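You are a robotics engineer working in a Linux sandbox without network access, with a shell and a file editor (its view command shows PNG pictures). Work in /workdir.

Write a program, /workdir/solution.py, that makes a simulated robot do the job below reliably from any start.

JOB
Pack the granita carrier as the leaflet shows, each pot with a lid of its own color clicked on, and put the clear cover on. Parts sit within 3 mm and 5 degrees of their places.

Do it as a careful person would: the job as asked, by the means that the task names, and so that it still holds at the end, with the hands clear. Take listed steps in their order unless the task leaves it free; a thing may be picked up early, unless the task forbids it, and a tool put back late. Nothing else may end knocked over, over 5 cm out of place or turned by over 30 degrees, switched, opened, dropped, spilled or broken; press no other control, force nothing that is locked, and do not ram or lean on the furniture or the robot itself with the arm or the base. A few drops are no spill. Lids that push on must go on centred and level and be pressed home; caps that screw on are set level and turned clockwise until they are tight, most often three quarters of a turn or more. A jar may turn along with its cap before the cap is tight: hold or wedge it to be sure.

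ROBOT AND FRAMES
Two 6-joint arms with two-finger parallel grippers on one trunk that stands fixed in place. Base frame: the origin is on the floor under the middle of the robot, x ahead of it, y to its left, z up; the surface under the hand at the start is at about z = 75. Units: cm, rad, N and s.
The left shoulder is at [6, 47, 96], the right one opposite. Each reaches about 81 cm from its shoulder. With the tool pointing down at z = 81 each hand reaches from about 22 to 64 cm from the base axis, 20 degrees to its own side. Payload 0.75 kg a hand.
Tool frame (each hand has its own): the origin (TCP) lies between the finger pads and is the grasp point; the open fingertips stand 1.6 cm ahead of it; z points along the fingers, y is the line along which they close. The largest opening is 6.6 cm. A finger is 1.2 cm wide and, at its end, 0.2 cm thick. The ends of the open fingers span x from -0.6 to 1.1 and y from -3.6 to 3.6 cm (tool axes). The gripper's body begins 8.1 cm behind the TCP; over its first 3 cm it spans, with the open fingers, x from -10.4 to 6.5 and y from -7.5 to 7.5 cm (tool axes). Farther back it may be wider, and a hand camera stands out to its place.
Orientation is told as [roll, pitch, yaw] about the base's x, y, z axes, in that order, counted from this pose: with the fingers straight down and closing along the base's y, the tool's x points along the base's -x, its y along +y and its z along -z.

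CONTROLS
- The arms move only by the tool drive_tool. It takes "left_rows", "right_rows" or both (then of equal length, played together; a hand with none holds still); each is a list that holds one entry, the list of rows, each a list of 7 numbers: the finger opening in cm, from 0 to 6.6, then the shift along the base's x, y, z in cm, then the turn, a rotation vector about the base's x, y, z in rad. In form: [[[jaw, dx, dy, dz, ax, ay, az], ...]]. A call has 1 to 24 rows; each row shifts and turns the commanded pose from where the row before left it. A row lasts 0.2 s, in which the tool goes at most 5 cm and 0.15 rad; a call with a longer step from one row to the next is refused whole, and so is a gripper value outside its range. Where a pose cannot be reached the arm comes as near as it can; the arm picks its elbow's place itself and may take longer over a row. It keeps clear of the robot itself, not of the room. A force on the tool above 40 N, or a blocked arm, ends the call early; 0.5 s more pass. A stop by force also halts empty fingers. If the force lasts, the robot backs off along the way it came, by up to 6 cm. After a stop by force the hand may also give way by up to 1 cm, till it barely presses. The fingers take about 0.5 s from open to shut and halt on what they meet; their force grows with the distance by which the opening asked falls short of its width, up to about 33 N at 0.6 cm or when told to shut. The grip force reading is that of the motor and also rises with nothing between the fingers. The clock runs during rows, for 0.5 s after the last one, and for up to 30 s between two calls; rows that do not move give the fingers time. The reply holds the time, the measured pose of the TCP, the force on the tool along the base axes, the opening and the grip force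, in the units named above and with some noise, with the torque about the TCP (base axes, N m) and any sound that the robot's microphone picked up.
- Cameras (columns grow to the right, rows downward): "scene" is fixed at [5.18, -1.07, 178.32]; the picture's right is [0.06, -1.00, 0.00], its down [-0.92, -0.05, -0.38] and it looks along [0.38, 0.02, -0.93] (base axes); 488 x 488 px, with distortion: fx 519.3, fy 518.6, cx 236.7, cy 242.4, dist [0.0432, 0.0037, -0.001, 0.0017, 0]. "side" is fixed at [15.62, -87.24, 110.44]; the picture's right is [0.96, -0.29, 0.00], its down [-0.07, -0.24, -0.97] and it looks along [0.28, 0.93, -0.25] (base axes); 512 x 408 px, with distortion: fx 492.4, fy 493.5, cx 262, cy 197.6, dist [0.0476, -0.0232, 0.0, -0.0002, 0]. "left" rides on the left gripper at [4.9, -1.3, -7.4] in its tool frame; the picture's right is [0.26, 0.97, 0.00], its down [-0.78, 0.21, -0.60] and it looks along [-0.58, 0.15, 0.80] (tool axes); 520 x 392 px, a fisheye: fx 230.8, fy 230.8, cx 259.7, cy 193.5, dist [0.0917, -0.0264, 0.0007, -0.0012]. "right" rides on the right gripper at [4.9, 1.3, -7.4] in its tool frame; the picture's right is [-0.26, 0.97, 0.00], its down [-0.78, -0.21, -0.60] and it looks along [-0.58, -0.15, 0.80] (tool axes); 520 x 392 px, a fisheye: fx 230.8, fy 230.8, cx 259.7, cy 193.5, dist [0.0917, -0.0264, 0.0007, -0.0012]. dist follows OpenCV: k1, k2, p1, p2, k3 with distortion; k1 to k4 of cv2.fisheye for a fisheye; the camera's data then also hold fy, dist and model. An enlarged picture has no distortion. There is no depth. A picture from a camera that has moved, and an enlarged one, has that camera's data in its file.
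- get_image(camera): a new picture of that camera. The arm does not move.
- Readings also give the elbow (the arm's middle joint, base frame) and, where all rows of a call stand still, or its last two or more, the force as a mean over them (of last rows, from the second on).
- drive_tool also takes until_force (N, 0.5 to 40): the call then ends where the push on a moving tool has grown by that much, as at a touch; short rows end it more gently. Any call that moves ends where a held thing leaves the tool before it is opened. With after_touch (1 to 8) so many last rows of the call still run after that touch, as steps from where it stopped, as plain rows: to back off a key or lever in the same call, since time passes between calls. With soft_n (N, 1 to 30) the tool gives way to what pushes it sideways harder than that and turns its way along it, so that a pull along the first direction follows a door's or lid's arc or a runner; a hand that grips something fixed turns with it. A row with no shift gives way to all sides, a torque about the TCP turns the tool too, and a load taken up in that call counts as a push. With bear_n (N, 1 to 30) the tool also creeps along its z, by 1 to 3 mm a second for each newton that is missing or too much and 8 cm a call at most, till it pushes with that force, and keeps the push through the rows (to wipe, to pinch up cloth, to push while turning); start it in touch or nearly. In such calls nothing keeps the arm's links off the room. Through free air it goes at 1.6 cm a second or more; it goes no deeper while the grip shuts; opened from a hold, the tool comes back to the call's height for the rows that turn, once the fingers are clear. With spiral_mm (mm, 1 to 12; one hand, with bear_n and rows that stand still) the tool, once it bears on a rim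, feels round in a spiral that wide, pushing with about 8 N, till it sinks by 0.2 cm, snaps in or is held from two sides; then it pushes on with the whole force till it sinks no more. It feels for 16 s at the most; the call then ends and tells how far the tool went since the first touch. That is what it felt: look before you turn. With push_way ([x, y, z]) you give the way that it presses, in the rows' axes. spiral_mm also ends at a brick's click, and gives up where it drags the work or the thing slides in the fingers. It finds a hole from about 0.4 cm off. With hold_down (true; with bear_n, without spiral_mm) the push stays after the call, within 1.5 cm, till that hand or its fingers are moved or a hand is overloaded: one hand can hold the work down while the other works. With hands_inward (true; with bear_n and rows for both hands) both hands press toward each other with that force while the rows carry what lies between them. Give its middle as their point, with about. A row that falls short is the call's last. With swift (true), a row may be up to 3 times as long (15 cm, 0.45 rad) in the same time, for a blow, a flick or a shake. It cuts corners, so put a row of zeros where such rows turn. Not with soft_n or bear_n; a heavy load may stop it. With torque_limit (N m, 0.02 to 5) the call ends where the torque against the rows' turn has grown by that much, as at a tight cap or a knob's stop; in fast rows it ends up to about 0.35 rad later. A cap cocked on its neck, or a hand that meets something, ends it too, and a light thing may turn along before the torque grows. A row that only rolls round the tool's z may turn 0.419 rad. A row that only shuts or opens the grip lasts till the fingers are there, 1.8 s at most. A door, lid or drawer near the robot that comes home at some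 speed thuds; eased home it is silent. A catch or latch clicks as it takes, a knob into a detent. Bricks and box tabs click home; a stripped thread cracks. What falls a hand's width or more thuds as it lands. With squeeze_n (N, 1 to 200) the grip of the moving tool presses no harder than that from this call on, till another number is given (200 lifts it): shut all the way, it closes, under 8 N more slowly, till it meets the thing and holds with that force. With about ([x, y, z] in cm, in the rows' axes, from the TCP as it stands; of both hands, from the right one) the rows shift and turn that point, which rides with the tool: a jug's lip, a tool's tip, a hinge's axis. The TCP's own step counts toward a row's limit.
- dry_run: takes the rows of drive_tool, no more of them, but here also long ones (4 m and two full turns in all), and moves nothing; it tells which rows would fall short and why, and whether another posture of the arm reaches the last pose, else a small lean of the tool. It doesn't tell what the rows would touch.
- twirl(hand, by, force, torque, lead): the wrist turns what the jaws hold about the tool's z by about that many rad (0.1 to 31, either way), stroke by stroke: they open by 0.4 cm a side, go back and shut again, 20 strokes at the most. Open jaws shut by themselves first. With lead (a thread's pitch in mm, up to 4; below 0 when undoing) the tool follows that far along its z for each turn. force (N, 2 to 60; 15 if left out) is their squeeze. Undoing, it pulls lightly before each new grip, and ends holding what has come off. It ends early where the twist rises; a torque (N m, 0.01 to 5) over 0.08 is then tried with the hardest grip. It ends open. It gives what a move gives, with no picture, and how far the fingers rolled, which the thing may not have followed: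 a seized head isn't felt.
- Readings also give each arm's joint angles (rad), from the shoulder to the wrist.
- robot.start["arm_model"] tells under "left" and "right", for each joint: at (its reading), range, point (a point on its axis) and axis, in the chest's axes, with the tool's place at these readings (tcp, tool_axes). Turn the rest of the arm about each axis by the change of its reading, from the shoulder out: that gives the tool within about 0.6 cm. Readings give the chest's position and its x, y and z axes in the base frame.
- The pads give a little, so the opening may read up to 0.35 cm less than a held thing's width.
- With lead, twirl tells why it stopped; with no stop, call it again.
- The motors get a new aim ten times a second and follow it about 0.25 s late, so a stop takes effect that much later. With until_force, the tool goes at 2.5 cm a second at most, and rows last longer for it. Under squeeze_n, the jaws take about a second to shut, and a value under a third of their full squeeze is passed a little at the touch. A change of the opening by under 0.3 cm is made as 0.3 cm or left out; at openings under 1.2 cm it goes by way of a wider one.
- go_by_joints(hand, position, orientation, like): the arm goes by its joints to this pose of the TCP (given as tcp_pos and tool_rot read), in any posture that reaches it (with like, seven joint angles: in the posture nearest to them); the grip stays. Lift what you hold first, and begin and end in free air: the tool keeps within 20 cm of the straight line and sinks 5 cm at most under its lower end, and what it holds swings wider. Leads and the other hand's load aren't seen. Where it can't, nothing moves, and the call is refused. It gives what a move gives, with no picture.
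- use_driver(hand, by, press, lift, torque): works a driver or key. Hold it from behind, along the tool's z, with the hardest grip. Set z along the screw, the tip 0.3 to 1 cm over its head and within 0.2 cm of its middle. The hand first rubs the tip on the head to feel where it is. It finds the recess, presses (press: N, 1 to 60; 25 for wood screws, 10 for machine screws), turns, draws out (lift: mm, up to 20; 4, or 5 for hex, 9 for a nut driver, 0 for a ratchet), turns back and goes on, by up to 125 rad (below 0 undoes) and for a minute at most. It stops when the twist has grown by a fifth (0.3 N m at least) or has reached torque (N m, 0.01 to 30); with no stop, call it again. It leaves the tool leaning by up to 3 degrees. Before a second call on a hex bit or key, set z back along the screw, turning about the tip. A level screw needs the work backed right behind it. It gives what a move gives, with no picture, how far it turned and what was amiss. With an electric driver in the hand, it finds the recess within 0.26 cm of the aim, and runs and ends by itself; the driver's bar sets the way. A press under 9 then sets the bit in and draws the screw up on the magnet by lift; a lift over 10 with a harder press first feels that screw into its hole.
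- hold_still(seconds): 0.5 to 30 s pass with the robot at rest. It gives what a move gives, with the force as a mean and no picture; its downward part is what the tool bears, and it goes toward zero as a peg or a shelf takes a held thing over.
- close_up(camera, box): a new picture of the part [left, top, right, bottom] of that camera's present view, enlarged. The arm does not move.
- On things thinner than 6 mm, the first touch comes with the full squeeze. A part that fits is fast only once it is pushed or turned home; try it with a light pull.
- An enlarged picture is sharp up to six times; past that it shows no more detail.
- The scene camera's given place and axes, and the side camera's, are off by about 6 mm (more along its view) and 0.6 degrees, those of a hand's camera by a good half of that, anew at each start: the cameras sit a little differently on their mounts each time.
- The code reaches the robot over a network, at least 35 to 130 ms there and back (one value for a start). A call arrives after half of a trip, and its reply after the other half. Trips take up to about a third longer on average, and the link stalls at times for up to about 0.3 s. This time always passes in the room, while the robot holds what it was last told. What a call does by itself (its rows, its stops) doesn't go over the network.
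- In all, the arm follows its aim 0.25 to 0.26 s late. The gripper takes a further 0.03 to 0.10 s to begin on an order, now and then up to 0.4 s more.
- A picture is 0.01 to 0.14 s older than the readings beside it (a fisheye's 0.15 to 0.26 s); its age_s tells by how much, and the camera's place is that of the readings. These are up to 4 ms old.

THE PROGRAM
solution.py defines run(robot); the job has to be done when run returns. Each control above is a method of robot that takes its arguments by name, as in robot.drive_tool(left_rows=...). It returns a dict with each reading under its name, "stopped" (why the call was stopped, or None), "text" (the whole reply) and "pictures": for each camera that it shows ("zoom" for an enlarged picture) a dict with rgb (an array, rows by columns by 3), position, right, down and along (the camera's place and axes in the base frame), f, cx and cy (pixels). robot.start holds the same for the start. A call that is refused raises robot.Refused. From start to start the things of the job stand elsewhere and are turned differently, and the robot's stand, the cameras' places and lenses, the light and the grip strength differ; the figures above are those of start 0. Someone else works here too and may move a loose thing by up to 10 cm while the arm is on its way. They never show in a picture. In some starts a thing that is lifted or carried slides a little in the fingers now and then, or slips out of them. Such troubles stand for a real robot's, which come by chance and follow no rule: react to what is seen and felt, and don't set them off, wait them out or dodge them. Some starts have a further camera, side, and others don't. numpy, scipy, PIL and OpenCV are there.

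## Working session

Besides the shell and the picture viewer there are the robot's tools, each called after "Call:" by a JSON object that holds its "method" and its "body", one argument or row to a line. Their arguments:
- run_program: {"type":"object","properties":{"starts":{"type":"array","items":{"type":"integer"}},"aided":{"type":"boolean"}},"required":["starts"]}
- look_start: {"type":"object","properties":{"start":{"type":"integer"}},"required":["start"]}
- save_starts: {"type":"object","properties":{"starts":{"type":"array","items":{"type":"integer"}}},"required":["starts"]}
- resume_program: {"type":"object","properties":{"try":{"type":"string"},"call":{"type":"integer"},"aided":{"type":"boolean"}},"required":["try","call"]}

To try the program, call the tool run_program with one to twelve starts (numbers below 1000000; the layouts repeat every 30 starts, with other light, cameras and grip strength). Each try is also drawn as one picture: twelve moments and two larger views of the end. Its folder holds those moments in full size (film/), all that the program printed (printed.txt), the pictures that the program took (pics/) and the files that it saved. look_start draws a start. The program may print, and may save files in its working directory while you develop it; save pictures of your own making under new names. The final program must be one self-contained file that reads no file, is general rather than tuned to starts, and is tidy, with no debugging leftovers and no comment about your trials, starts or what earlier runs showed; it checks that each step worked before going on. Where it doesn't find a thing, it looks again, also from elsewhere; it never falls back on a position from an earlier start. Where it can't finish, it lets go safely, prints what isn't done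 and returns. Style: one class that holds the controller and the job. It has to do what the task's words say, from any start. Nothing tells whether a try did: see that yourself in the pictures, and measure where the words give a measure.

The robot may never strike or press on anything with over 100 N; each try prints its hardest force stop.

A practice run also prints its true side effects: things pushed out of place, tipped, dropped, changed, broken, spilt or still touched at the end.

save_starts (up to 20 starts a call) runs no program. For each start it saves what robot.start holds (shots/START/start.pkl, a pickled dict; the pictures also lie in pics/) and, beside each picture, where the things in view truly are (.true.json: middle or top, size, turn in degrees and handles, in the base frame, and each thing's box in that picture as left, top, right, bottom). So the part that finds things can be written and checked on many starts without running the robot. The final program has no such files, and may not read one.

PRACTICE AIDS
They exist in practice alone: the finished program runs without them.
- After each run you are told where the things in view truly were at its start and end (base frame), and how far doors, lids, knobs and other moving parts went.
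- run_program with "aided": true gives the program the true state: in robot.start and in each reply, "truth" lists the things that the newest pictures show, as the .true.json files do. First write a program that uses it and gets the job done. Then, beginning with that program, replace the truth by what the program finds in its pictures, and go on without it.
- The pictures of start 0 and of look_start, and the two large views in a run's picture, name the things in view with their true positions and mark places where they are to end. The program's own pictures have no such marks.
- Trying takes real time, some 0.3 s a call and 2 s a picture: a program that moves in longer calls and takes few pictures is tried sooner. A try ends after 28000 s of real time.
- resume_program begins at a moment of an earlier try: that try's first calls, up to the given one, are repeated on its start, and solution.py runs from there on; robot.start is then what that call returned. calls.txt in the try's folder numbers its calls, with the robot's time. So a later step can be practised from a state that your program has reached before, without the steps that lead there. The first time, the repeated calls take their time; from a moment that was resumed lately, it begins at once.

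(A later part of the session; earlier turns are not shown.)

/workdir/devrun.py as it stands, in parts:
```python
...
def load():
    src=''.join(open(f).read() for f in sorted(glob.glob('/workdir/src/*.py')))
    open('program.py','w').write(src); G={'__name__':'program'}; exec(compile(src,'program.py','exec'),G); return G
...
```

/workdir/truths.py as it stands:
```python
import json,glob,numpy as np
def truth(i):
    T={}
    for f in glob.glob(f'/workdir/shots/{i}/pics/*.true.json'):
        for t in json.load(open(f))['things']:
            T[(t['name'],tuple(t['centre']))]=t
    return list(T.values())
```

```bash
cd /workdir && cat src/h_looking.py src/i_planning.py src/j_handling.py src/k_job.py
```

```text
    # ------------------------------------------------------------------------
    # Looking
    # ------------------------------------------------------------------------

    def picture(self, camera):
        view = make_view(self.robot.get_image(camera=camera.name)["pictures"][camera.name], camera)
        view.tint = camera.tint = table_tint(view) if camera.tint is None else camera.tint
        return view

    def zoom(self, camera, points, margin=1.25):
        """An enlarged picture of the part of a camera's view that holds some points."""
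        lens = camera.lens
        uv = np.clip(pixels(lens, points), 0, lens.size)
        half = np.clip(margin * np.ptp(uv, axis=0).max() / 2, lens.size[0] / 12, lens.size.min() / 2)
        middle = np.clip((uv.min(0) + uv.max(0)) / 2, half, lens.size - half)
        box = [int(round(edge)) for edge in np.r_[middle - half, middle + half]]
        view = make_view(self.robot.close_up(camera=camera.name, box=box)["pictures"]["zoom"], camera)
        view.tint = camera.tint
        return view

    def in_sight(self, *more):
        """All that can hide something from a camera."""
        parts = [part for arm in self.arms for part in (arm.tool, *arm.tips, *arm.roots, *arm.limbs)]
        return self.things + parts + [thing for thing in more if not among(thing, self.things)]

    def place_on_table(self, view, thing, reaches):
        """Fits a thing that stands on the table to a view and rates it from 0 to 1."""
        things = self.in_sight(thing)
        result = fit([view], [thing], things, [(thing, spread([1.5, 1.5, 0], [0, 0, 10 * (thing.period > 0)]))], reaches)
        if thing.name == "leaflet":
            return result.share[0] * (0.2 + 0.8 * (sorted(read_layout(view, thing)) == sorted(2 * FLAVOURS)))
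        colours = judge(view, thing, things)
        return colours.match * (1 - colours.spill) * result.share[0] * min(1, colours.visible / 0.5)

    def find(self, view, kinds, count):
        """Looks in a view for so many more things of these kinds, and makes sure of each in an enlarged picture."""
        options = [make_thing(*sort, T) for sort in kinds for T in guesses(view, make_thing(*sort), self.in_sight(), count + 3)]
        options.sort(key=lambda thing: -self.place_on_table(view, thing, (6, 3)))
        found = []
        while options and sum(thing.rating > 0.55 for thing in found) < count:
            close = [thing for thing in options if norm(mark(thing).mean(0)[:2] - mark(options[0]).mean(0)[:2]) < 3.5]
            options = [thing for thing in options if not among(thing, close)]
            detail = self.zoom(view.camera, np.vstack([mark(thing) for thing in close]))
            for thing in close:
                thing.view, thing.rating = detail, self.place_on_table(detail, thing, (20, 10, 5, 3))
            best = max(close, key=lambda thing: thing.rating)
            if best.rating > 0.3 and all(norm(best.T[:2, 3] - other.T[:2, 3]) > 2 for other in found):
                found.append(best)
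        return sorted(found, key=lambda thing: -thing.rating)[:count]

    def survey(self):
        """Finds all things of the job with the scene camera."""
        view = self.picture(self.scene)
        for name, count in (("carrier", 1), ("leaflet", 1), ("full rack", 1), ("freezer pack", 2), ("cover", 1), ("spoon packet", 1)):
            self.things += self.find(view, [(name, None)], count)
        for colour in FLAVOURS:
            self.things += self.find(view, [("pot", colour), ("lid", colour)], 4)
        for rack in self.all_of("full rack"):
            vars(rack).update(kind("rack"))
            self.things += [make_thing(name, None, planar(x, y, 1.2), rack) for name, x, y in RACK_SLOTS]
        self.carrier = (self.all_of("carrier") or [None])[0]

    def all_of(self, name, colour=None):
        return [thing for thing in self.things if thing.name == name and colour in (None, thing.colour)]

    def find_fingers(self, arm):
        """Finds how the hand's camera sits on its mount, from its pictures of the fingertips."""
        views, tips = [], []
        for opening in (3.0, 6.6):
            self.set_jaw(arm, opening, 4)
            ends = apply(arm.tool.T, [(0, s * 5, z) for s in SIGNS for z in (-2, 2)])
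            views.append(self.zoom(arm.camera, ends, 1.1))
            tips.append([frame(part.T, arm.tool, shape=part.shape) for part in arm.tips + arm.roots])
        for view, parts in zip(views, tips):
            view.only = parts
        result = fit(views, tips[0][:2] + tips[1][:2], [], [(arm.camera, spread(0.35, 0.4))], (25, 14, 8, 4))
        return result

    def sight_carrier(self, arm):
        """Measures where the hand's camera truly is, against the carrier."""
        view, things, believed = self.picture(arm.camera), self.in_sight(), arm.tool.T
        starts = [believed]
        if len(arm.sightings) < 2:
            others = [thing for thing in things if thing is not self.carrier]
            starts += [self.carrier.T @ inverse(T) @ believed for T in guesses(view, self.carrier, others, 1)
                       if abs(wrapped(yaw_of(T) - yaw_of(self.carrier.T))) < 0.5]
        outcomes = []
        for arm.tool.T in starts:
            fit([view], [self.carrier], things, [(arm.tool, spread(1.0, 4))], (30, 20, 12, 5, 3))
            result = fit([view], [self.carrier], things, [(arm.camera, spread(0, 0)), (arm.tool, spread(3, 10))], (3,))
            outcomes.append(Record(q=arm.q, tool=inverse(self.carrier.T) @ arm.tool.T, share=result.share[0],
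                                   information=result.information[6:, 6:], mount=arm.camera.T))
        arm.tool.T = believed
        return max(outcomes, key=lambda outcome: outcome.share)

    def calibrate(self, arm):
        """Finds by how much each joint's reading is off, from views of the carrier in different postures."""
        arm.sightings = []
        for turn, lean, back, height in LOOKOUTS:
            spot = self.carrier.T[:3, 3]
            heading = np.arctan2(*(spot - arm.shoulder)[1::-1]) + arm.side * turn * DEG
            T = pose(spot + (-back * np.cos(heading), -back * np.sin(heading), height)) @ leaning(heading, lean * DEG)
            self.travel(arm, within_reach(arm.shoulder, T))
            sighting = self.sight_carrier(arm)
            if sighting.share > 0.5:
                arm.sightings.append(sighting)
                self.solve_offsets()

    def solve_offsets(self):
        """The joints' offsets, the cameras' mounts and the carrier's place that best explain all sightings."""
        scale = np.r_[1.5, 1.5, 1.5 * DEG, np.tile(np.r_[np.full(6, 1.5 * DEG), spread(0.04, 0.15)], 2)]
        origin = self.carrier.T

        def misfits(x):
            values = x * scale
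            carrier = nudged(origin, np.r_[values[:2], 0, 0, 0, values[2]])
            rows = [x]
            for arm, own in zip(self.arms, values[3:].reshape(2, 12)):
                for seen in arm.sightings:
                    tool = forward(arm.shoulder, seen.q + own[:6]) @ pose(own[6:9], own[9:])
                    doubt = np.linalg.inv(seen.information) + np.diag(spread(0.05, 0.15) ** 2)
                    rows.append(np.linalg.solve(np.linalg.cholesky(doubt), twist(inverse(carrier @ seen.tool) @ tool)))
            return np.concatenate(rows)

        result = least_squares(misfits, np.zeros(len(scale)), loss="soft_l1", f_scale=2.0, max_nfev=25)
        values = result.x * scale
        self.carrier.T = nudged(origin, np.r_[values[:2], 0, 0, 0, values[2]])
        for arm, own in zip(self.arms, values[3:].reshape(2, 12)):
            arm.offsets = own[:6]
            self.place_arm(arm, forward(arm.shoulder, arm.q))
        self.debug = values, result.fun[len(scale):].reshape(-1, 6)

    def tie_scene(self, before):
        """Corrects the scene camera, and all that it found, now that the hands have told where the carrier is."""
        shift = self.carrier.T @ inverse(before)
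        self.scene.T = shift @ self.scene.T
        view = self.zoom(self.scene, mark(self.carrier))
        fit([view], [self.carrier], self.in_sight(), [(self.scene, spread(0.7, 0.7))], (8, 4, 3))
        for thing in self.things:
            if thing.parent is None and thing is not self.carrier:
                thing.T = shift @ thing.T
                self.place_on_table(thing.view, thing, (20, 10, 5, 3))

    def observe(self, arm, targets, free, from_above=None, reaches=(12, 6, 3)):
        """Looks with a hand's camera, and at some points with the scene camera; corrects the hand and the free frames."""
        views = [self.picture(arm.camera)] + ([] if from_above is None else [self.zoom(self.scene, from_above)])
        arm.tool.T = believed = inverse(arm.fix) @ arm.tool.T
        result = fit(views, targets, self.in_sight(), [(arm.tool, spread(0.15, 0.35)), *free], reaches)
        arm.fix = arm.tool.T @ inverse(believed)
        result.views = views
        return result

    # ------------------------------------------------------------------------
    # Planning: which hand takes which thing how, and whether by way of a spot that both hands reach
    # ------------------------------------------------------------------------

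    def costs_at(self, thing, T, opening, lift):
        """Per arm and grip, what it costs to hold a thing at a pose, and how the thing is then turned."""
        obstacles = [other for other in self.obstacles(thing) if other.name in ("leaflet", "carrier", "cover", "rack")
                     or norm(world(other)[:2, 3] - T[:2, 3]) < 28]
        costs, turns = zip(*(hold_costs(arm, thing, T, opening, lift, obstacles) for arm in self.arms))
        return Record(cost=np.array(costs), turns=np.array(turns), opening=opening)

    def entries(self, thing, seat):
        """The poses in which a thing can be let go for its seat: upright, or for a slab tilted in the pocket's mouth."""
        yield seat
        for tilt in (8, 14, 20) if thing.name in ("spoon packet", "freezer pack") else ():
            side = np.sign(apply(inverse(world(seat)), (0, 0, TABLE))[1])
            edge = (0, side * thing.width / 2, 0)
            mouth = pose(np.add(edge, (0, side * (0.07 - 0.55 * np.tan(tilt * DEG)), 2.45)), (-side * tilt * DEG, 0, 0))
            yield frame(seat.T @ mouth @ pose(np.negative(edge)), seat.parent, depth=0.75, cost=0.5 + tilt / 20, fine=True)

    def free_spots(self, thing, near=None):
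        """Seats on the table, among the other things, where one can be put down: first those that both hands reach."""
        obstacles = self.obstacles(thing)
        border = ConvexHull(self.footprints).equations
        spots = AREA[::4, ::4].reshape(-1, 2)
        spots = spots[(spots @ border[:, :2].T + border[:, 2]).max(1) < -0.5]
        far = np.max([norm(spots - arm.shoulder[:2]) for arm in ([near] if near else self.arms)], 0)
        spots, far = spots[far < 76], far[far < 76]
        chosen = []
        for yaw in np.arange(0, np.pi, np.pi / 6) if thing.period else [0]:
            poses = np.array([planar(x, y, TABLE, yaw) for x, y in spots])
            room = clearance(poses, thing.points[thing.points[:, 2] < 3][::2], obstacles, 3.0)
            cost = np.where(room > 0.9, np.maximum(far, 56) / 4 - room, np.inf)
            for _ in range(2 if thing.period else 7):
                if np.isfinite(cost.min()):
                    chosen.append(frame(poses[cost.argmin()], depth=0, cost=0, fine=False))
                    cost[norm(spots - spots[cost.argmin()]) < 3.5] = np.inf
        return chosen

    def plan(self, things, seat, spare=()):
        """The cheapest way for one of some like things toward a seat: the next leg, which may end on a relay spot."""
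        def cheapest(thing, here, there, end, extra):
            total = here.cost + there.cost + grips_of(thing)[1] + extra
            hand, grip = np.unravel_index(total.argmin(), total.shape)
            return Record(cost=total.min(), thing=thing, arm=self.arms[hand], end=end, opening=here.opening,
                          grip=grips_of(thing)[0][grip], turn=here.turns[hand, grip], end_turn=there.turns[hand, grip])

        narrow, wide = (round(min(things[0].width + give, 6.6), 1) for give in (0.6, 2.0))
        ends = [(end, self.costs_at(things[0], world(end), narrow, end.depth + 1)) for end in self.entries(things[0], seat)]
        starts = [(thing, self.costs_at(thing, world(thing), wide, 3)) for thing in things]
        best = min((cheapest(thing, here, there, end, end.cost) for thing, here in starts for end, there in ends),
                   key=lambda leg: leg.cost)
        if best.cost > 2.8:
            for spot in self.free_spots(things[0]) + list(spare):
                between = self.costs_at(things[0], world(spot), wide, spot.depth + 2)
                rest = min(cheapest(things[0], between, there, end, end.cost).cost for end, there in ends)
                for thing, here in starts:
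                    leg = cheapest(thing, here, between, spot, 0.7 * rest + 0.5 + spot.cost)
                    if leg.cost < best.cost and not thing.relayed:
                        best = leg
        return best

    def seats(self):
        """What goes where, in the leaflet's order. Within a step, the places far from the left hand come first."""
        def seat(name, colour, x, y, z=FLOOR, yaw=0.0, depth=RIM - FLOOR):
            return frame(planar(x, y, z, yaw), self.carrier, name=name, colour=colour, depth=depth, cost=0, fine=True)

        steps = [[seat("long divider", None, 0, -1.1)],
                 [seat("short divider", None, 3 * s, -1.1, yaw=np.pi / 2) for s in SIGNS],
                 [seat("freezer pack", None, 10.2 * s, -1.1, yaw=np.pi / 2) for s in SIGNS],
                 [seat("spoon packet", None, 0, 6.0)],
                 [seat("pot", colour, *cell) for cell, colour in zip(CELLS, self.layout)],
                 [seat("lid", colour, *cell, z=FLOOR + LID_SEAT, depth=5.5 - LID_SEAT) for cell, colour in zip(CELLS, self.layout)],
                 [seat("cover", None, 0, 0, z=LEDGE, depth=RIM - LEDGE)]]
        return [one for step in steps for one in sorted(step, key=lambda one: -norm(world(one)[:3, 3] - self.arms[0].shoulder))]

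    # ------------------------------------------------------------------------
    # Taking and placing
    # ------------------------------------------------------------------------

    def hover(self, arm, T, height):
        return within_reach(arm.shoulder, raised(T, height), FULL_REACH - 0.1)

    def descend(self, arm, goal, point, step, steer=0.8, beyond=0.0):
        """Lowers a point of the tool in steps, straight above where it is in the goal pose, till it is there or rests.

        Returns how far above the goal it has stayed.
        """
        bias, owed = arm.bias, 0.0
        for _ in range(40):
            error = apply(goal, point) - apply(arm.tool.T, point)
            left = beyond - error[2]
            if left < 0.08 or owed > 0.75:
                break
            drop = min(step, left, 0.3 if owed > 0.3 else np.inf)
            if self.nudge(arm, np.r_[np.clip(steer * error[:2], -0.3, 0.3) * (owed < 0.3), -drop], point):
                break
            sunk = apply(goal, point)[2] - error[2] - apply(arm.tool.T, point)[2]
            owed = max(0.0, owed + drop - sunk) if sunk < 0.6 * drop else 0.0
            bias = arm.bias if owed == 0 else bias
        arm.bias = bias
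        return apply(arm.tool.T, point)[2] - apply(goal, point)[2]

    def locate(self, arm, thing):
        """Finds with the hand's camera exactly where a thing stands that the hand is about to take."""
        base = chain(thing)[-1]
        free = [(base, spread([0.6, 0.6, 0], [0, 0, 4 * (base.period > 0)]))]
        if base is not thing:
            free.append((thing, spread([0.3, 0.05, 0], [4, 0, 0.5]) if thing.period else spread([0.3, 0.3, 0], 0)))
        result = self.observe(arm, [node for node, _ in free], free, reaches=(24, 12, 6, 3))
        colours = judge(result.views[0], base, self.in_sight())
        if result.share.min() < 0.35 or colours.match < 0.6:
            raise Failed(f"the {label(thing)} is not where it was")

    def take(self, leg):
        arm, thing = leg.arm, leg.thing
        thing.T = thing.T @ leg.turn

        def grasp():
            T = world(thing)
            return planar(*apply(T, (0, 0, thing.tips))[:2], T[2, 3], yaw_of(T)) @ leg.grip

        arm.jaw = leg.opening
        self.travel(arm, self.hover(arm, grasp(), thing.height - thing.tips + 4))
        self.locate(arm, thing)
        self.move(arm, [self.hover(arm, grasp(), thing.height - thing.tips + 0.8)], 1.2)
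        self.locate(arm, thing)
        if self.descend(arm, grasp(), PAD, 0.8) > 0.5:
            raise Failed(f"the fingers met something beside the {label(thing)}")
        self.set_jaw(arm, 0, 6, squeeze_n=thing.squeeze)
        if abs(arm.width - thing.width + 0.1) > 0.35:
            raise Failed(f"the fingers did not close on the {label(thing)}")
        grasped = grasp()
        offset = apply(inverse(arm.tool.T), apply(grasped, PAD)) - PAD
        thing.T, thing.parent, arm.held = pose(offset * [1, 0, 1]) @ inverse(leg.grip), arm.tool, thing
        self.move(arm, [self.hover(arm, arm.tool.T, 3.5)], 0.8)

    def watch(self, arm, seat):
        """Measures how the held thing lies in the fingers and where the hand is against the carrier."""
        thing = arm.held
        if abs(arm.width - thing.width + 0.1) > 0.4:
            raise Failed(f"the {label(thing)} has slipped out")
        free = [(thing, spread([0.3, 0.08, 0.3], [2, 4, 2 * (thing.period > 0)]))]
        if seat.parent is None:
            result = self.observe(arm, [thing], free, reaches=(20, 10, 5, 3))
        else:
            free.append((self.carrier, spread([0.3, 0.3, 0], [0, 0, 1])))
            points = np.r_[mark(self.carrier), mark(thing)]
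            result = self.observe(arm, [thing, self.carrier], free, points, (20, 10, 5, 3))
        if result.share.min() < 0.35:
            raise Failed(f"the {label(thing)} or its place is not where it should be")

    def put(self, leg):
        arm, thing, seat = leg.arm, leg.thing, leg.end

        def goal(height=0.0):
            return raised(world(seat), height) @ leg.end_turn @ inverse(thing.T)

        tops = [world(other)[2, 3] + other.height for other in self.obstacles() if among(self.carrier, chain(other))]
        above = max(max(tops) - world(seat)[2, 3], seat.depth) + 1.5 if seat.parent else 2.5
        self.travel(arm, self.hover(arm, goal(), above))
        self.watch(arm, seat)
        if seat.fine:
            self.move(arm, [goal(seat.depth + 1.3)], 1.0)
            self.watch(arm, seat)
            self.move(arm, [goal(seat.depth + 0.7)], 1.0)
            foot = thing.T[:3, 3]
            self.descend(arm, goal(seat.depth + 0.3), foot, 0.2)
            for _ in range(6):
                error = apply(goal(), foot) - apply(arm.tool.T, foot)
                if norm(error[:2]) < 0.05:
                    break
                self.nudge(arm, np.r_[0.7 * error[:2], -0.02], foot)
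            self.note("aligned", gap(arm.tool.T @ pose(foot), goal() @ pose(foot)))
            self.descend(arm, goal(seat.depth - 0.4), foot, 0.35)
        height = self.descend(arm, goal(), thing.T[:3, 3], 0.6, 0.4, 0.5)
        self.note("down", height, gap(arm.tool.T @ thing.T, goal() @ thing.T))
        self.relax(arm)
        if height > 0.4:
            raise Failed(f"the {label(thing)} did not go down")
        self.let_go(arm, seat.parent)

    def let_go(self, arm, parent):
        thing = arm.held
        thing.T, thing.parent, arm.held = (inverse(world(parent)) if parent else np.eye(4)) @ world(thing), parent, None
        self.set_jaw(arm, thing.width + 0.7, 4)
        self.move(arm, [self.hover(arm, arm.tool.T, thing.height - thing.tips + 2.5)], 0.8)

    def note(self, *args):
        pass

    # ------------------------------------------------------------------------
    # The job
    # ------------------------------------------------------------------------

    def prepare(self):
        for arm in self.arms:
            self.park(arm)
        for arm in self.arms:
            self.find_fingers(arm)
        self.survey()
        leaflet = self.all_of("leaflet")[0]
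        self.layout = read_layout(leaflet.view, leaflet)
        before = self.carrier.T
        for arm in self.arms:
            self.calibrate(arm)
        self.park(arm)
        self.tie_scene(before)
        self.footprints = np.array([thing.T[:2, 3] for thing in self.things if thing.parent is None])

    def pack(self, seat, later):
        while True:
            loose = [thing for thing in self.all_of(seat.name, seat.colour) if not thing.packed]
            leg = self.plan(loose, seat, [one for one in later if one.name == seat.name == "pot"])
            self.note("leg", label(leg.thing), leg.arm.hand, np.arccos(-leg.grip[2, 2]) / DEG, leg.cost, world(leg.end)[:3, 3])
            self.take(leg)
            self.put(leg)
            if leg.end.parent is None or among(leg.end, later):
                leg.thing.relayed = True
                continue
            leg.thing.packed = True
            return

    def run(self):
        self.prepare()
        seats = self.seats()
        for k, seat in enumerate(seats):
            self.pack(seat, seats[k + 1:])
```

```bash
cd /workdir && cat devrun.py edit.py lib.py mont.py t20.py; ls runs; cat runs/013_start5/log.txt | tail -40
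```

```text
"""development harness: loads the sources, records every call"""
import os
os.environ['OMP_NUM_THREADS']=os.environ['OPENBLAS_NUM_THREADS']='1'
import glob,pickle,time,traceback,cv2,numpy as np
def load():
    src=''.join(open(f).read() for f in sorted(glob.glob('/workdir/src/*.py')))
    open('program.py','w').write(src); G={'__name__':'program'}; exec(compile(src,'program.py','exec'),G); return G
class Tap:
    def __init__(s,robot,log=None): s._r=robot; s.start=robot.start; s.Refused=robot.Refused; s.calls=[]; s.last=robot.start; s.log=log; s.truth={}
    def __getattr__(s,n):
        f=getattr(s._r,n)
        def call(**k):
            r=f(**k); s.calls.append((n,k,{a:b for a,b in r.items() if a!='pictures'}))
            if 'time' in r: s.last=r
            if 'truth' in r and r.get('pictures'): s.truth=r['truth']
            if s.log:
                if r.get('stopped'): s.log('   STOP',r['stopped'])
                for line in r['text'].split('\n'):
                    if any(w in line.lower() for w in('sound','heard','click','thud')): s.log('   SOUND',line[:150])
            return r
        return call
class Dbg:
    """logs, and draws every fit"""
    def __init__(s,G):
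        s.G=G; s.out=open('log.txt','w',buffering=1); s.n=0; s.tap=None; os.makedirs('dbg',exist_ok=True); np.set_printoptions(precision=2,suppress=True,linewidth=200)
    def log(s,*a): print('%4d'%(len(s.tap.calls) if s.tap else 0),*['%.2f'%x if isinstance(x,float) else x for x in a],file=s.out)
    def draw(s,view,things,targets,tag,scale=1):
        G=s.G; im=np.clip(view.rgb,0,255).astype(np.uint8)[:,:,::-1].copy()
        if scale!=1: im=cv2.resize(im,None,fx=scale,fy=scale,interpolation=cv2.INTER_CUBIC)
        for t in targets:
            e=G['trace'](view,t,view.only or things,3) if G['among'](t,view.only or things) else None
            if e:
                uv=G['pixels'](view,G['apply'](G['world'](t),e.points)); ok=((abs(G['misfit'](e,[])[0])<e.near)&(e.score>0)).any(1)
                for u,o in zip(uv,ok): cv2.circle(im,tuple(np.round(((u+.5)*scale-.5)*4).astype(int)),3,(0,255,0) if o else (255,0,255),-1,cv2.LINE_AA,2)
        s.n+=1; cv2.putText(im,'%d %s'%(s.n,tag),(3,14),0,.5,(0,0,255),1,cv2.LINE_AA); cv2.imwrite('dbg/%03d.jpg'%s.n,im); return s.n
def state(P):
    import copy
    drop=('view','lens','robot')
    objs={}
    def enc(x):
        if type(x).__name__=='SimpleNamespace':
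            if id(x) not in objs:
                objs[id(x)]=None; objs[id(x)]={k:enc(v) for k,v in vars(x).items() if k not in('view','lens','shape','hull','points')}
            return ('@',id(x))
        if isinstance(x,list): return [enc(v) for v in x]
        return x
    root={k:enc(v) for k,v in vars(P).items() if k!='robot' and not callable(v)}
    return root,objs
def restore(G,st,start):
    root,objs=st; R={k:G['Record']() for k in objs}
    def dec(x):
        if isinstance(x,tuple) and len(x)==2 and isinstance(x[0],str) and x[0]=='@': return R[x[1]]
        if isinstance(x,list): return [dec(v) for v in x]
        return x
    for k,o in objs.items(): vars(R[k]).update({a:dec(b) for a,b in o.items()})
    P=G['Packer'].__new__(G['Packer']); vars(P).update({a:dec(b) for a,b in root.items()})
    for t in P.things: vars(t).update(G['kind'](t.name,t.colour))
    for arm in P.arms:
        arm.tool.shape=G['hand_body']()
        for s,a,b,c in zip((-1,1),arm.tips,arm.roots,arm.limbs): a.shape,b.shape,c.shape=G['finger_tip'](s),G['finger_root'](s),G['limb'](30.)
    for cam in [P.scene]+[a.camera for a in P.arms]: cam.lens=G['make_view'](start[cam.name],cam)
    return P
def instrument(G,P,D,robot,base=0):
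    U=np.array([10,10,10,57.3,57.3,57.3]); P.note=lambda *a:D.log(*[x*U if getattr(x,'shape',0)==(6,) else x for x in a])
    ob,pack=P.observe,P.pack; os.makedirs('states',exist_ok=True)
    def observe(arm,targets,free,*a,**k):
        before=[n.T.copy() for n,_ in free]; T0=G['inverse'](arm.fix)@arm.tool.T; r=ob(arm,targets,free,*a,**k)
        ns=[D.draw(v,P.in_sight(),targets,G['label'](targets[0])) for v in r.views]
        D.log('  obs',ns,'share',r.share,'n',r.found.astype(int),'fix',G['gap'](T0,arm.tool.T)*U,*[x for (n,_),b in zip(free,before) for x in(getattr(n,'name','?')[:5],G['twist'](G['inverse'](b)@n.T)*U)],'w',arm.width); return r
    def pack_(*a):
        n=base+len(D.tap.calls); pickle.dump((state(P),P._lenses),open('states/%04d.pkl'%n,'wb')); D.log('PACK',a[0].name,a[0].colour,'call',n,'t %.0f'%(time.time()-D.t0)); return pack(*a)
    P.observe,P.pack=observe,pack_
def main(robot,resume=None,body=None):
    G=load(); D=Dbg(G); D.t0=time.time(); D.tap=tap=Tap(robot,D.log)
    if resume:
        st,lenses=pickle.load(open(resume,'rb')); P=restore(G,st,lenses); P.robot=tap; P.prepare=lambda:None
    else:
        P=G['Packer'](tap); lenses={k:{a:(b if a!='rgb' else np.zeros(b.shape,np.uint8)[:,:,:1]) for a,b in p.items()} for k,p in robot.start['pictures'].items()}
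    P.__class__._lenses=lenses
    instrument(G,P,D,tap,int(resume[-8:-4]) if resume else 0)
    try: body(G,P,D) if body else P.run()
    except Exception: D.log(traceback.format_exc()[-1500:]); print('EXC',traceback.format_exc()[-200:])
    D.log('END t %.0f'%(time.time()-D.t0)); pickle.dump(tap.calls,open('calls.pkl','wb'))
def sub(f,a,b,n=1):
    f='/workdir/src/'+[x for x in __import__('os').listdir('/workdir/src') if x.startswith(f)][0]
    s=open(f).read(); assert s.count(a)>=1,(f,a); assert n!=1 or s.count(a)==1,('many',f,a); open(f,'w').write(s.replace(a,b))
def between(f,a,b,new):
    f='/workdir/src/'+[x for x in __import__('os').listdir('/workdir/src') if x.startswith(f)][0]
    s=open(f).read(); i=s.index(a); j=s.index(b,i+1) if b else len(s); open(f,'w').write(s[:i]+new+s[j:])
import glob,sys
for _f in sorted(glob.glob('/workdir/src/[a-f]_*.py')): exec(compile(open(_f).read(),_f,'exec'))
np.set_printoptions(precision=3,suppress=True,linewidth=170)
def draw(view,res=None,targets=None,things=None,s=2):
    im=cv2.resize(np.clip(view.rgb,0,255).astype(np.uint8)[:,:,::-1],None,fx=s,fy=s,interpolation=cv2.INTER_CUBIC)
    def dot(u,c): cv2.circle(im,tuple(np.round(((u+.5)*s-.5)*4).astype(int)),4,c,-1,cv2.LINE_AA,2)
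    if res is not None:
        for e in res.traces:
            if e.view is not view: continue
            uv=pixels(view,apply(world(e.thing),e.points)); ok=((abs(misfit(e,[])[0])<1.2)&(e.score>0)).any(1)
            for u,o in zip(uv,ok): dot(u,(0,255,0) if o else (255,0,255))
    for t in targets or []:
        for u in outline(view,t,things)[1]: dot(u,(0,255,255))
    return im
def sheet(ims,cols=2,out='/workdir/pics/m.png'):
    h=max(i.shape[0] for i in ims);w=max(i.shape[1] for i in ims);rows=(len(ims)+cols-1)//cols
    W=np.zeros((rows*h,cols*w,3),np.uint8)
    for k,i in enumerate(ims): W[k//cols*h:k//cols*h+i.shape[0],k%cols*w:k%cols*w+i.shape[1]]=i
    cv2.imwrite(out,W)
R0=np.diag([-1.,1,-1])
def toolT(r,h):
    T=np.eye(4);T[:3,:3]=Rotation.from_euler('xyz',r[h+'_tool_rot']).as_matrix()@R0;T[:3,3]=r[h+'_tcp_pos'];return T
from scipy.spatial import cKDTree
def shape_derivs(make,P,keys,eps=0.004):
    base=make(**P); pts=np.vstack([s.points for s in base]); D=[]
    for k in keys:
        new=make(**{**P,k:P[k]+eps}); d=[]
        for a,b in zip(base,new):
            dist,idx=cKDTree(b.points).query(a.points,k=min(6,len(b.points)))
            v=b.points[idx]-a.points[:,None]; t=b.tangents[idx]
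            v=v-(v*t).sum(2,keepdims=True)*t
            cost=norm(v)+5*(1-abs((t*a.tangents[:,None]).sum(2)))
            v=v[np.arange(len(v)),cost.argmin(1)]; v[norm(v)>4*eps]=0; d.append(v/eps)
        D.append(np.vstack(d))
    return base,cKDTree(pts),np.stack(D,-1)
def shape_normal(res,free,things_of,tree,D,width=1.2):
    n=D.shape[-1]+1; m=6*len(free); H=np.zeros((m+n,m+n)); g=np.zeros(m+n); errs=[]
    H[:m,:m]=np.diag(np.concatenate([1/np.maximum(s,1e-5)**2 for _,s in free]))
    for e in res.traces:
        err,J=misfit(e,free); Js=np.zeros((len(J),n))
        if any(e.thing is t for t in things_of):
            Jb=misfit(e,[(e.thing,None)])[1][:,:3]
            mir=getattr(e.thing,'mirror',np.ones(3))
            Js[:,:-1]=np.einsum('ni,nik->nk',Jb*mir,D[tree.query(e.points*mir)[1]])
        uv=pixels(e.view,apply(world(e.thing),e.points)); lum=e.view.rgb.mean(2)
        Js[:,-1]=np.tanh((map_coordinates(lum,(uv-2*e.normal).T[::-1],order=1)-map_coordinates(lum,(uv+2*e.normal).T[::-1],order=1))/60)
        b=e.score*np.exp(-.5*(err/width)**2); b/=b.sum(1,keepdims=True)+.15
        A=np.c_[J,Js]; H+=A.T@(A*b.sum(1)[:,None]); g+=A.T@(b*err).sum(1); errs+=list((b*err).sum(1)[b.sum(1)>.5]/b.sum(1)[b.sum(1)>.5])
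    return H,g,m,errs
def schur(H,g,m):
    K=np.linalg.solve(H[:m,:m],np.c_[H[:m,m:],g[:m]]); return H[m:,m:]-H[m:,:m]@K[:,:-1],g[m:]-H[m:,:m]@K[:,-1]
import sys
from PIL import Image, ImageDraw
def mont(files,out='pics/m.png',cols=None,scale=1.0,label=True):
    ims=[Image.open(f).convert('RGB') for f in files]
    ims=[i.resize((int(i.width*scale),int(i.height*scale)),Image.LANCZOS) if scale!=1 else i for i in ims]
    w=max(i.width for i in ims);h=max(i.height for i in ims)
    cols=cols or min(len(ims),3)
    rows=(len(ims)+cols-1)//cols
    W=Image.new('RGB',(w*cols,h*rows))
    for k,i in enumerate(ims):
        if label: ImageDraw.Draw(i).text((3,3),files[k].split('/')[-1],fill=(255,0,255))
        W.paste(i,((k%cols)*w,(k//cols)*h))
    W.save('/workdir/'+out)
if __name__=='__main__':
    mont(sys.argv[3:],cols=int(sys.argv[1]),scale=float(sys.argv[2]))
import pickle,time,sys,glob,os
os.environ['OMP_NUM_THREADS']=os.environ['OPENBLAS_NUM_THREADS']='1'
exec(''.join(open(f).read() for f in sorted(glob.glob('/workdir/src/*.py'))))
from truths import truth
NM={'carrier base':'carrier','granita pot':'pot','pot lid':'lid','carrier cover':'cover'}
def setup(i):
    st=pickle.load(open(f'shots/{i}/start.pkl','rb')); P=Packer(Record(start=st)); rng=np.random.default_rng(i); cols={n:list(rng.permutation(2*FLAVOURS)) for n in('pot','lid')}
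    for t in truth(i):
        n=NM.get(t['name'],t['name']); P.things.append(make_thing(n,str(cols[n].pop()) if n in cols else None,planar(*t['centre'][:2],t['foot_top_z'][0],t['yaw']*DEG)))
    P.carrier=P.all_of('carrier')[0]; ld=P.all_of('long divider')[0]; T=raised(ld.T,-1.2)
    if apply(inverse(T),P.all_of('short divider')[0].T[:3,3])[1]>0: T=T@planar(0,0,0,np.pi)
    rack=make_thing('rack',None,T); P.things.append(rack)
    for d in P.all_of('long divider')+P.all_of('short divider'): d.T=inverse(T)@d.T; d.parent=rack
    v=make_view(st['pictures']['scene'],P.scene); v.tint=table_tint(v); L=[make_thing('leaflet',None,T) for T in guesses(v,make_thing('leaflet'),P.in_sight(),6)]
    R=[P.place_on_table(v,l,(6,3)) for l in L]
    P.things.append(L[np.argmax(R)] if R and max(R)>.5 else make_thing('leaflet',None,planar(P.carrier.T[0,3]+8.4+6,P.carrier.T[1,3],75,-np.pi/2)))
    P.layout=['yellow','red','green','green','yellow','red']; P.footprints=np.array([t.T[:2,3] for t in P.things if t.parent is None])
    return P,max(R,default=0)
if __name__=='__main__':
  for i in map(int,sys.argv[1:]):
    P,r=setup(i); row=[]; t0=time.time(); S=P.seats(); done=[]
    for k,seat in enumerate(S):
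        while True:
            C=[t for t in P.all_of(seat.name,seat.colour) if not among(t,done)]
            if not C: row.append('?'); break
            spare=[s for s in S[k+1:] if s.name==seat.name=='pot']
            leg=P.plan(C,seat,spare); row.append('%s%s%02d:%.1f'%('' if leg.end is seat else '~' if leg.end.fine and not among(leg.end,spare) else 'c>' if leg.end.fine else '>',leg.arm.hand[0].upper(),round(np.arccos(-leg.take[2,2])/DEG),leg.cost))
            if leg.end is seat or (leg.end.fine and not among(leg.end,spare)): leg.thing.T,leg.thing.parent=seat.T,seat.parent; done.append(leg.thing); break
            leg.thing.T,leg.thing.parent,leg.thing.relayed=leg.end.T,leg.end.parent,True; row[-1]+='+'
    print(i,'leaf %.2f %.0fs'%(r,time.time()-t0),' '.join(row).replace('+ ','+'),flush=True)
003_start0
004_start0
005_start1
005_start8
006_start0
007_start0
007_start3
008_start5
009_start5
010_start5
011_start6
012_start0
012_start2
013_start0
013_start5
  66 PACK long divider None call 66 t 110
  66 leg long divider right 7.50 0.35 [ 50.68 -14.26  76.  ]
  68   obs [1] share [0.92 0.54] n [115  53] fix [ 0.04 -0.    4.09 -0.3   0.2   0.  ] rack [-0.02 -0.66 -0.    0.    0.   -0.27] long  [-0.99 -0.54  0.   -0.04  0.    0.2 ] w 2.39
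  70   obs [2] share [0.79 0.72] n [77 73] fix [-0.03  0.01  1.85 -0.02  0.04  0.  ] rack [ 0.2   0.4  -0.    0.    0.   -0.13] long  [-0.23  0.13 -0.   -0.2   0.    0.19] w 2.39
  78   obs [3, 4] share [0.99 0.92] n [103 458] fix [ 0.49  0.95 -0.09  0.05 -0.04  0.03] long  [-0.92 -0.25  0.62 -0.14  0.28 -0.14] carri [-0.13  0.2  -0.   -0.   -0.    0.11] w 0.28
  81   obs [5, 6] share [0.99 0.92] n [ 92 440] fix [ 0.13  0.31 -0.15 -0.11  0.25  0.09] long  [ 0.56 -0.04  0.97 -0.12 -0.33 -0.1 ] carri [ 0.01  0.04  0.    0.   -0.   -0.  ] w 0.28
  86 aligned [ -0.42   0.25 -35.18   0.42  -0.07  -0.14]
  97 down 2.91 [ -4.1   -1.87 -29.07  -0.15   0.51  -0.3 ]
  98 Traceback (most recent call last):
  File "/workdir/devrun.py", line 81, in main
    try: body(G,P,D) if body else P.run()
                                  ~~~~~^^
  File "program.py", line 1361, in run
    self.pack(seat, seats[k + 1:])
    ~~~~~~~~~^^^^^^^^^^^^^^^^^^^^^
  File "/workdir/devrun.py", line 71, in pack_
    n=base+len(D.tap.calls); pickle.dump((state(P),P._lenses),open('states/%04d.pkl'%n,'wb')); D.log('PACK',a[0].name,a[0].colour,'call',n,'t %.0f'%(time.time()-D.t0)); return pack(*a)
                                                                                                                                                                                ~~~~^^^^
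  File "program.py", line 1350, in pack
    self.put(leg)
    ~~~~~~~~^^^^^
  File "program.py", line 1313, in put
    raise Failed(f"the {label(thing)} did not go down")
program.Failed: the long divider did not go down

  98 END t 134
```

```bash
cd /workdir && cat > t21.py <<'E'
import pickle,sys,numpy as np
np.set_printoptions(precision=2,suppress=True,linewidth=200)
C=pickle.load(open(sys.argv[1]+'/calls.pkl','rb')); a,b=int(sys.argv[2]),int(sys.argv[3]); 
for i in range(a-1,min(b,len(C))):
    n,k,r=C[i]
    if n!='drive_tool': print(i+1,n); continue
    h='left' if 'left_rows' in k else 'right'; R=np.array(k[h+'_rows'][0])
    print(i+1,h[0],len(R),'cmd',R[:,1:4].sum(0),R[:,4:].sum(0)*1000,'pos',np.array(r[h+'_tcp_pos']),'rot',np.array(r[h+'_tool_rot'])*1000,'F',np.array(r[h+'_contact_force']),'w',r[h+'_gripper_width'],r.get('stopped') or '',{a:b for a,b in k.items() if 'rows' not in a} or '')
E
python3 t21.py runs/013_start5 71 98; python3 mont.py 2 1.4 runs/013_start5/dbg/00{3,4,5,6}.jpg; ls runs/013_start5 runs/013_start5/film
```

```text
71 r 2 cmd [ 0.05 -0.07 -0.8 ] [0. 0. 0.] pos [ 36.95 -14.42  80.93] rot [  24. -140. 1538.] F [0.8 0.7 4.9] w 2.39  
72 r 2 cmd [ 0.08 -0.01 -0.8 ] [0. 0. 0.] pos [ 37.04 -14.55  80.16] rot [  24. -142. 1538.] F [0.4 1.  5. ] w 2.39  
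73 r 2 cmd [-0.2   0.29 -0.8 ] [0. 0. 0.] pos [ 37.02 -14.45  79.33] rot [  28. -145. 1534.] F [-1.2 -0.3  4.4] w 2.39  
74 r 6 cmd [0. 0. 0.] [0. 0. 0.] pos [ 37.02 -14.42  79.28] rot [  26. -147. 1536.] F [1.6 0.8 4.8] w 0.28  {'squeeze_n': 33}
75 r 6 cmd [0.52 0.47 5.08] [ 24.88 -30.03   7.77] pos [ 37.12 -14.38  82.86] rot [  18. -150. 1541.] F [ 0.3  0.8 -7.6] w 0.28  
76 r 8 cmd [13.11 -1.65 -0.58] [-20.79  27.21 188.99] pos [ 50.16 -15.65  83.52] rot [  42. -148. 1724.] F [-12.6  -8.4   2.1] w 0.28  
77 get_image
78 close_up
79 r 2 cmd [0.46 0.35 0.27] [ 16.82 -18.82   6.56] pos [ 50.69 -15.19  83.67] rot [  19. -162. 1736.] F [-5.3 -4.2  1.2] w 0.28  
80 get_image
81 close_up
82 r 2 cmd [-0.59 -0.21 -1.03] [-21.35  10.94   2.47] pos [ 50.33 -15.48  82.9 ] rot [  25. -155. 1735.] F [3.6 2.1 4.2] w 0.28  
83 r 2 cmd [ 0.7  -0.02  0.21] [0. 0. 0.] pos [ 50.69 -15.42  82.82] rot [  24. -149. 1740.] F [-14.6  -8.4   1.2] w 0.28  
84 r 2 cmd [-0.43  0.23 -0.11] [0. 0. 0.] pos [ 50.57 -15.23  82.76] rot [  24. -148. 1738.] F [4.7 2.5 3. ] w 0.28  
85 r 2 cmd [ 0.13 -0.25  0.19] [0. 0. 0.] pos [ 50.55 -15.24  82.71] rot [  24. -148. 1738.] F [4.5 2.7 0.9] w 0.28  
86 r 2 cmd [ 0.07 -0.07 -0.19] [0. 0. 0.] pos [ 50.65 -15.38  82.7 ] rot [  24. -146. 1738.] F [-0.7  0.5  0.7] w 0.28  
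87 r 2 cmd [-0.29  0.27 -0.59] [0. 0. 0.] pos [ 50.7  -15.39  82.45] rot [  18. -149. 1736.] F [0.  0.  4.4] w 0.28  
88 r 2 cmd [-0.1   0.01 -0.4 ] [0. 0. 0.] pos [ 50.71 -15.37  82.18] rot [  14. -150. 1737.] F [1.9 0.7 5.1] w 0.28  
89 r 2 cmd [-0.09 -0.   -0.18] [0. 0. 0.] pos [ 50.71 -15.38  82.1 ] rot [  14. -150. 1737.] F [10.8  5.5  7.7] w 0.28  
90 r 2 cmd [-0.08  0.02 -0.04] [0. 0. 0.] pos [ 50.7  -15.38  82.1 ] rot [  10. -152. 1737.] F [11.3  6.2  8.5] w 0.28  
91 r 2 cmd [-0.1  -0.   -0.13] [0. 0. 0.] pos [ 50.69 -15.39  82.09] rot [   7. -152. 1736.] F [12.6  6.4  8.4] w 0.28  
92 r 2 cmd [-0.03 -0.02 -0.24] [0. 0. 0.] pos [ 50.69 -15.38  82.09] rot [   6. -153. 1736.] F [ 9.2  3.8 11.7] w 0.28  
93 r 2 cmd [-0.03 -0.02 -0.24] [0. 0. 0.] pos [ 50.71 -15.37  82.09] rot [   4. -153. 1736.] F [ 7.5  2.9 14.1] w 0.28  
94 r 2 cmd [-0.03 -0.02 -0.24] [0. 0. 0.] pos [ 50.72 -15.36  82.08] rot [   0. -155. 1735.] F [ 4.9  1.6 17.5] w 0.28  
95 r 2 cmd [-0.03 -0.02 -0.23] [0. 0. 0.] pos [ 50.73 -15.35  82.08] rot [  -5. -157. 1735.] F [ 5.7  1.9 17.6] w 0.28  
96 r 2 cmd [ 0.89 -0.04  1.03] [0. 0. 0.] pos [ 50.88 -15.22  82.11] rot [  14. -152. 1740.] F [-12.6  -8.6   6.7] w 0.28  
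97 r 2 cmd [ 0.07  0.04 -0.29] [0. 0. 0.] pos [ 51.   -15.2   82.08] rot [  12. -154. 1742.] F [-14.3  -9.4   9.8] w 0.28  
98 r 2 cmd [0.12 0.22 1.45] [ 11.71 -17.41  -0.02] pos [ 51.  -15.2  82.1] rot [  12. -152. 1742.] F [-1.9 -1.6 -1.3] w 0.28  
runs/013_start5:
calls.pkl
calls.txt
dbg
film
film.png
log.txt
pics
printed.txt
program.py
solution.py
states

runs/013_start5/film:
00_0s.png
01_12s.png
02_18s.png
03_29s.png
04_46s.png
05_61s.png
06_84s.png
07_94s.png
08_112s.png
09_127s.png
10_143s.png
11_151s.png
```

View /workdir/pics/m.png

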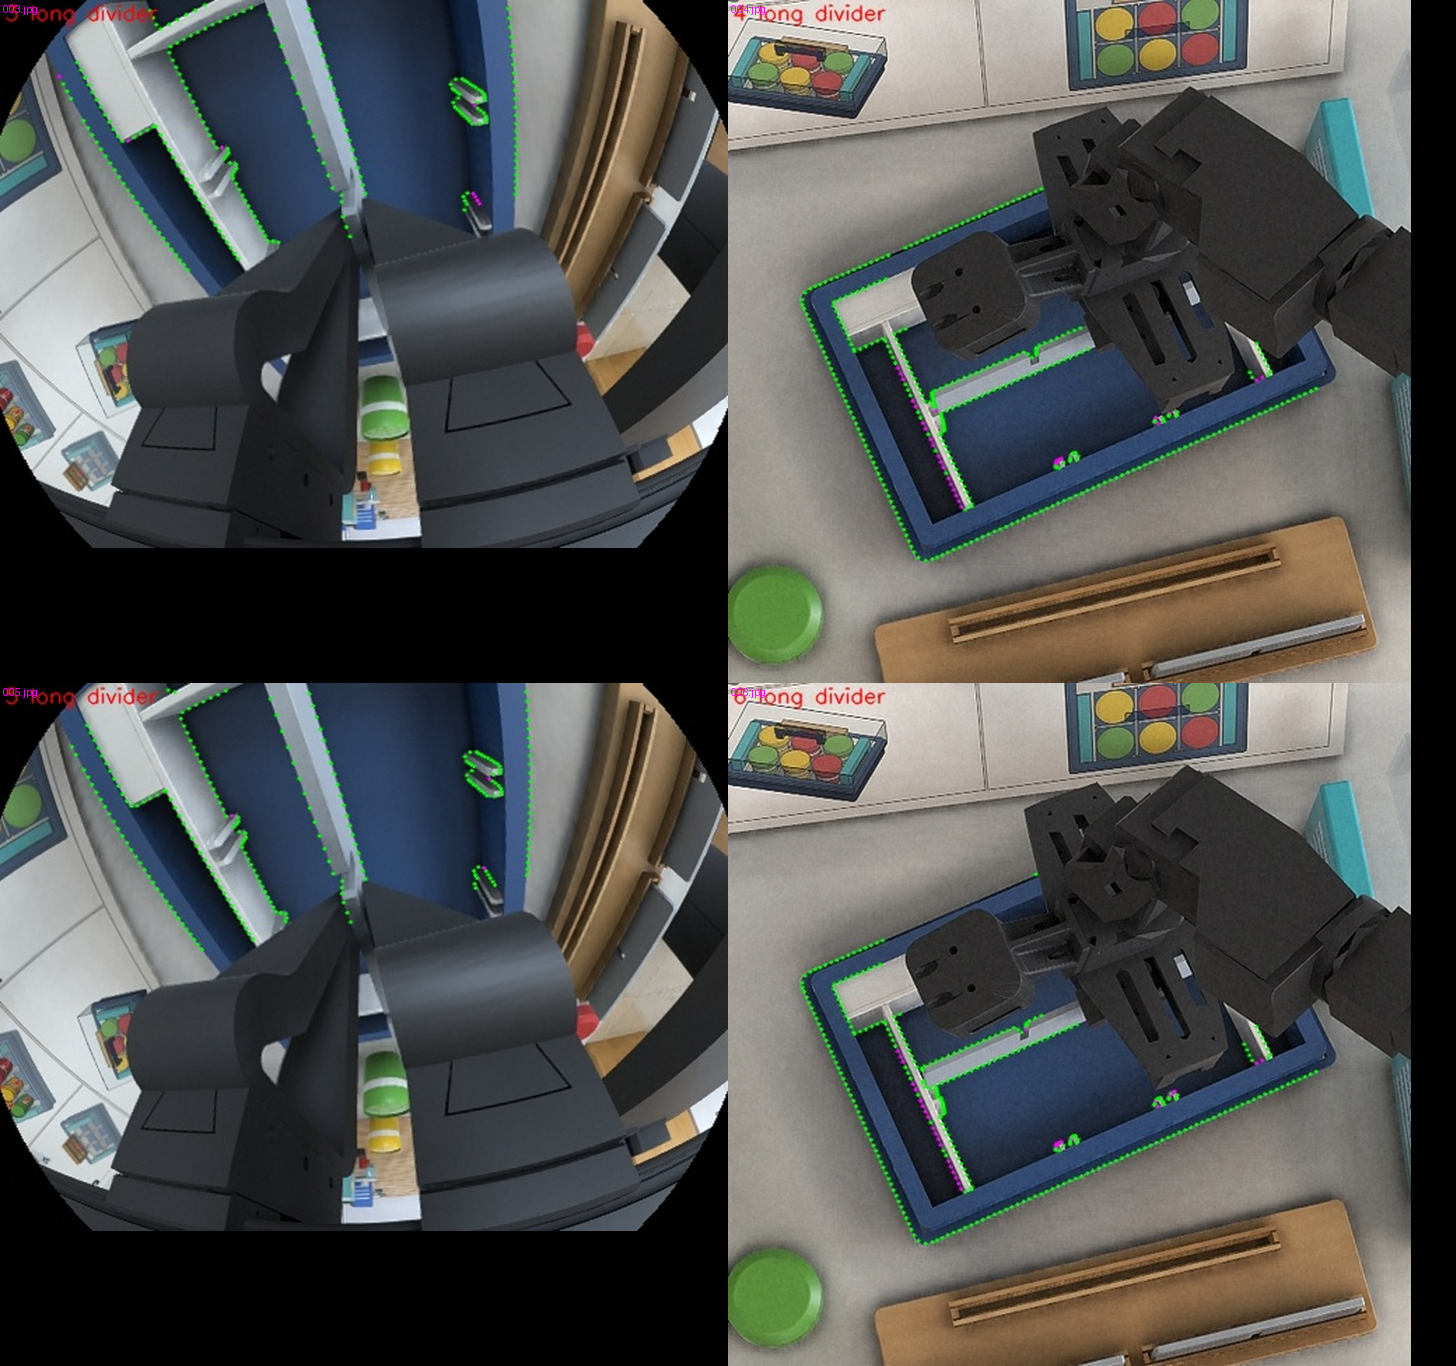

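```bash
cd /workdir && cp solution.py stub.py && cat > solution.py <<'E'
import numpy as np
def show(r,h='right'):
    print(r['time'],r[h+'_tcp_pos'],r[h+'_tool_rot'],r[h+'_contact_force'],r[h+'_gripper_width'],r['stopped'])
def run(robot):
    show(robot.start)
    r=robot.drive_tool(right_rows=[[[0,0,0,0,0,0,0]]*4],bear_n=8,spiral_mm=4,push_way=[0,0,-1]); show(r); print(r['text'][:300]); print(r['text'][-400:])
    r=robot.hold_still(seconds=1); show(r)
    robot.get_image(camera='right')
    r=robot.drive_tool(right_rows=[[[1.2,0,0,0,0,0,0]]*3]); show(r)
    r=robot.drive_tool(right_rows=[[[1.2,0,0,1,0,0,0]]*6]); show(r)
E
sed -n 84,92p runs/013_start5/calls.txt | cut -c1-200
```

```text
84 137.4 s drive_tool
85 138.4 s drive_tool
86 139.3 s drive_tool
87 140.3 s drive_tool
88 141.2 s drive_tool
89 142.2 s drive_tool
90 143.2 s drive_tool
91 144.1 s drive_tool
92 145.1 s drive_tool
```

Call:
{"method": "resume_program", "body": {
  "try": "013_start5",
  "call": 88
}}

```text
start 5: the program ran to its end; ended at 155 s after 5 calls; force stops 0; side effects: none; picture: runs/014_start5/film.png
truly, at the start (base frame, cm): carrier base middle [51.3, -13.9, 77.1], turned -79.0 degrees; long divider middle [36.9, -13.0, 77.8], turned -90.0 degrees; short divider middle [32.1, -6.4, 77.8], turned -90.0 degrees; freezer pack middle [40.1, -31.5, 78.1], turned 172.0 degrees; short divider middle [32.1, -19.6, 77.8], turned -90.0 degrees; freezer pack middle [54.7, -30.8, 78.1], turned -5.0 degrees; spoon packet middle [33.5, -42.5, 77.8], turned 92.0 degrees; granita pot middle [60.7, 30.4, 77.7], turned -150.0 degrees; granita pot middle [59.3, 12.1, 77.7], turned 84.0 degrees; granita pot middle [74.6, 20.4, 77.7], turned -102.0 degrees; granita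 pot middle [49.7, 9.8, 77.7], turned -168.0 degrees; granita pot middle [50.1, 28.3, 77.7], turned -87.0 degrees; granita pot middle [61.3, 22.6, 77.7], turned -68.0 degrees; carrier cover middle [49.5, -43.9, 79.3], turned -1.0 degrees; pot lid middle [49.0, 18.3, 75.8], turned 6.0 degrees; pot lid middle [29.7, 6.0, 75.8], turned 142.0 degrees
truly, at the end (base frame, cm): carrier base middle [51.3, -13.9, 77.1], turned -79.0 degrees; long divider middle [50.2, -14.1, 77.6], turned -79.0 degrees; short divider middle [32.1, -6.4, 77.8], turned -90.0 degrees; freezer pack middle [40.1, -31.5, 78.1], turned 172.0 degrees; short divider middle [32.1, -19.6, 77.8], turned -90.0 degrees; freezer pack middle [54.7, -30.8, 78.1], turned -5.0 degrees; spoon packet middle [33.5, -42.5, 77.8], turned 92.0 degrees; granita pot middle [60.7, 30.4, 77.7], turned -150.0 degrees; granita pot middle [59.3, 12.1, 77.7], turned 84.0 degrees; granita pot middle [74.6, 20.4, 77.7], turned -102.0 degrees; granita pot middle [49.7, 9.8, 77.7], turned -168.0 degrees; granita pot middle [50.1, 28.3, 77.7], turned -87.0 degrees; granita pot middle [61.3, 22.6, 77.7], turned -68.0 degrees; carrier cover middle [49.5, -43.9, 79.3], turned -1.0 degrees; pot lid middle [49.0, 18.3, 75.8], turned 6.0 degrees; pot lid middle [29.7, 6.0, 75.8], turned 142.0 degrees
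141.2 [50.72, -15.36, 82.19] [0.014, -0.15, 1.737] [3.8, 1.5, 5.8] 0.28 None
150.3 [50.52, -15.51, 79.08] [0.0, -0.162, 1.738] [-2.4, -1.1, 0.9] 0.28 stopped in row 4 (right hand): it sank and bears again, or is held from two sides; the commanded pose is now the measured one
time: 150.3
left_tcp_pos: [23.88, 49.97, 107.74]
left_tool_rot: [0.0, 0.012, -0.002]
left_contact_force: [0.4, -0.1, 0.8]
left_mean force: [-0.23, -0.01, -0.08]
left_ft_torque: [-0.01, -0.03, 0.03]
left_gripper_width: 6.59
left_gripper_force: 0.0
left_joint angles: [-0.162, -0.579, 0.0, 2.039, -0.00
55]
right_elbow: [28.2, -33.09, 111.81]
right joints allow a turn about the tool's z of: [4.189, -1.745]
the right tool went since the first touch: [-0.29, -0.2, -3.01]
chest position: [0.0, 0.02, 95.99]
chest axes: [[1.0, 0.0, 0.0001], [0.0, 1.0, 0.0], [-0.0001, 0.0, 1.0]]
stopped in row 4 (right hand): it sank and bears again, or is held from two sides; the commanded pose is now the measured one
151.9 [50.53, -15.5, 79.08] [-0.001, -0.162, 1.737] [-1.4, -0.8, 0.8] 0.28 None
153.1 [50.53, -15.5, 79.09] [-0.001, -0.162, 1.737] [-1.1, -0.6, -0.3] 1.18 None
154.8 [50.28, -15.64, 83.65] [0.021, -0.152, 1.737] [1.5, 1.1, -6.8] 1.18 None
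```

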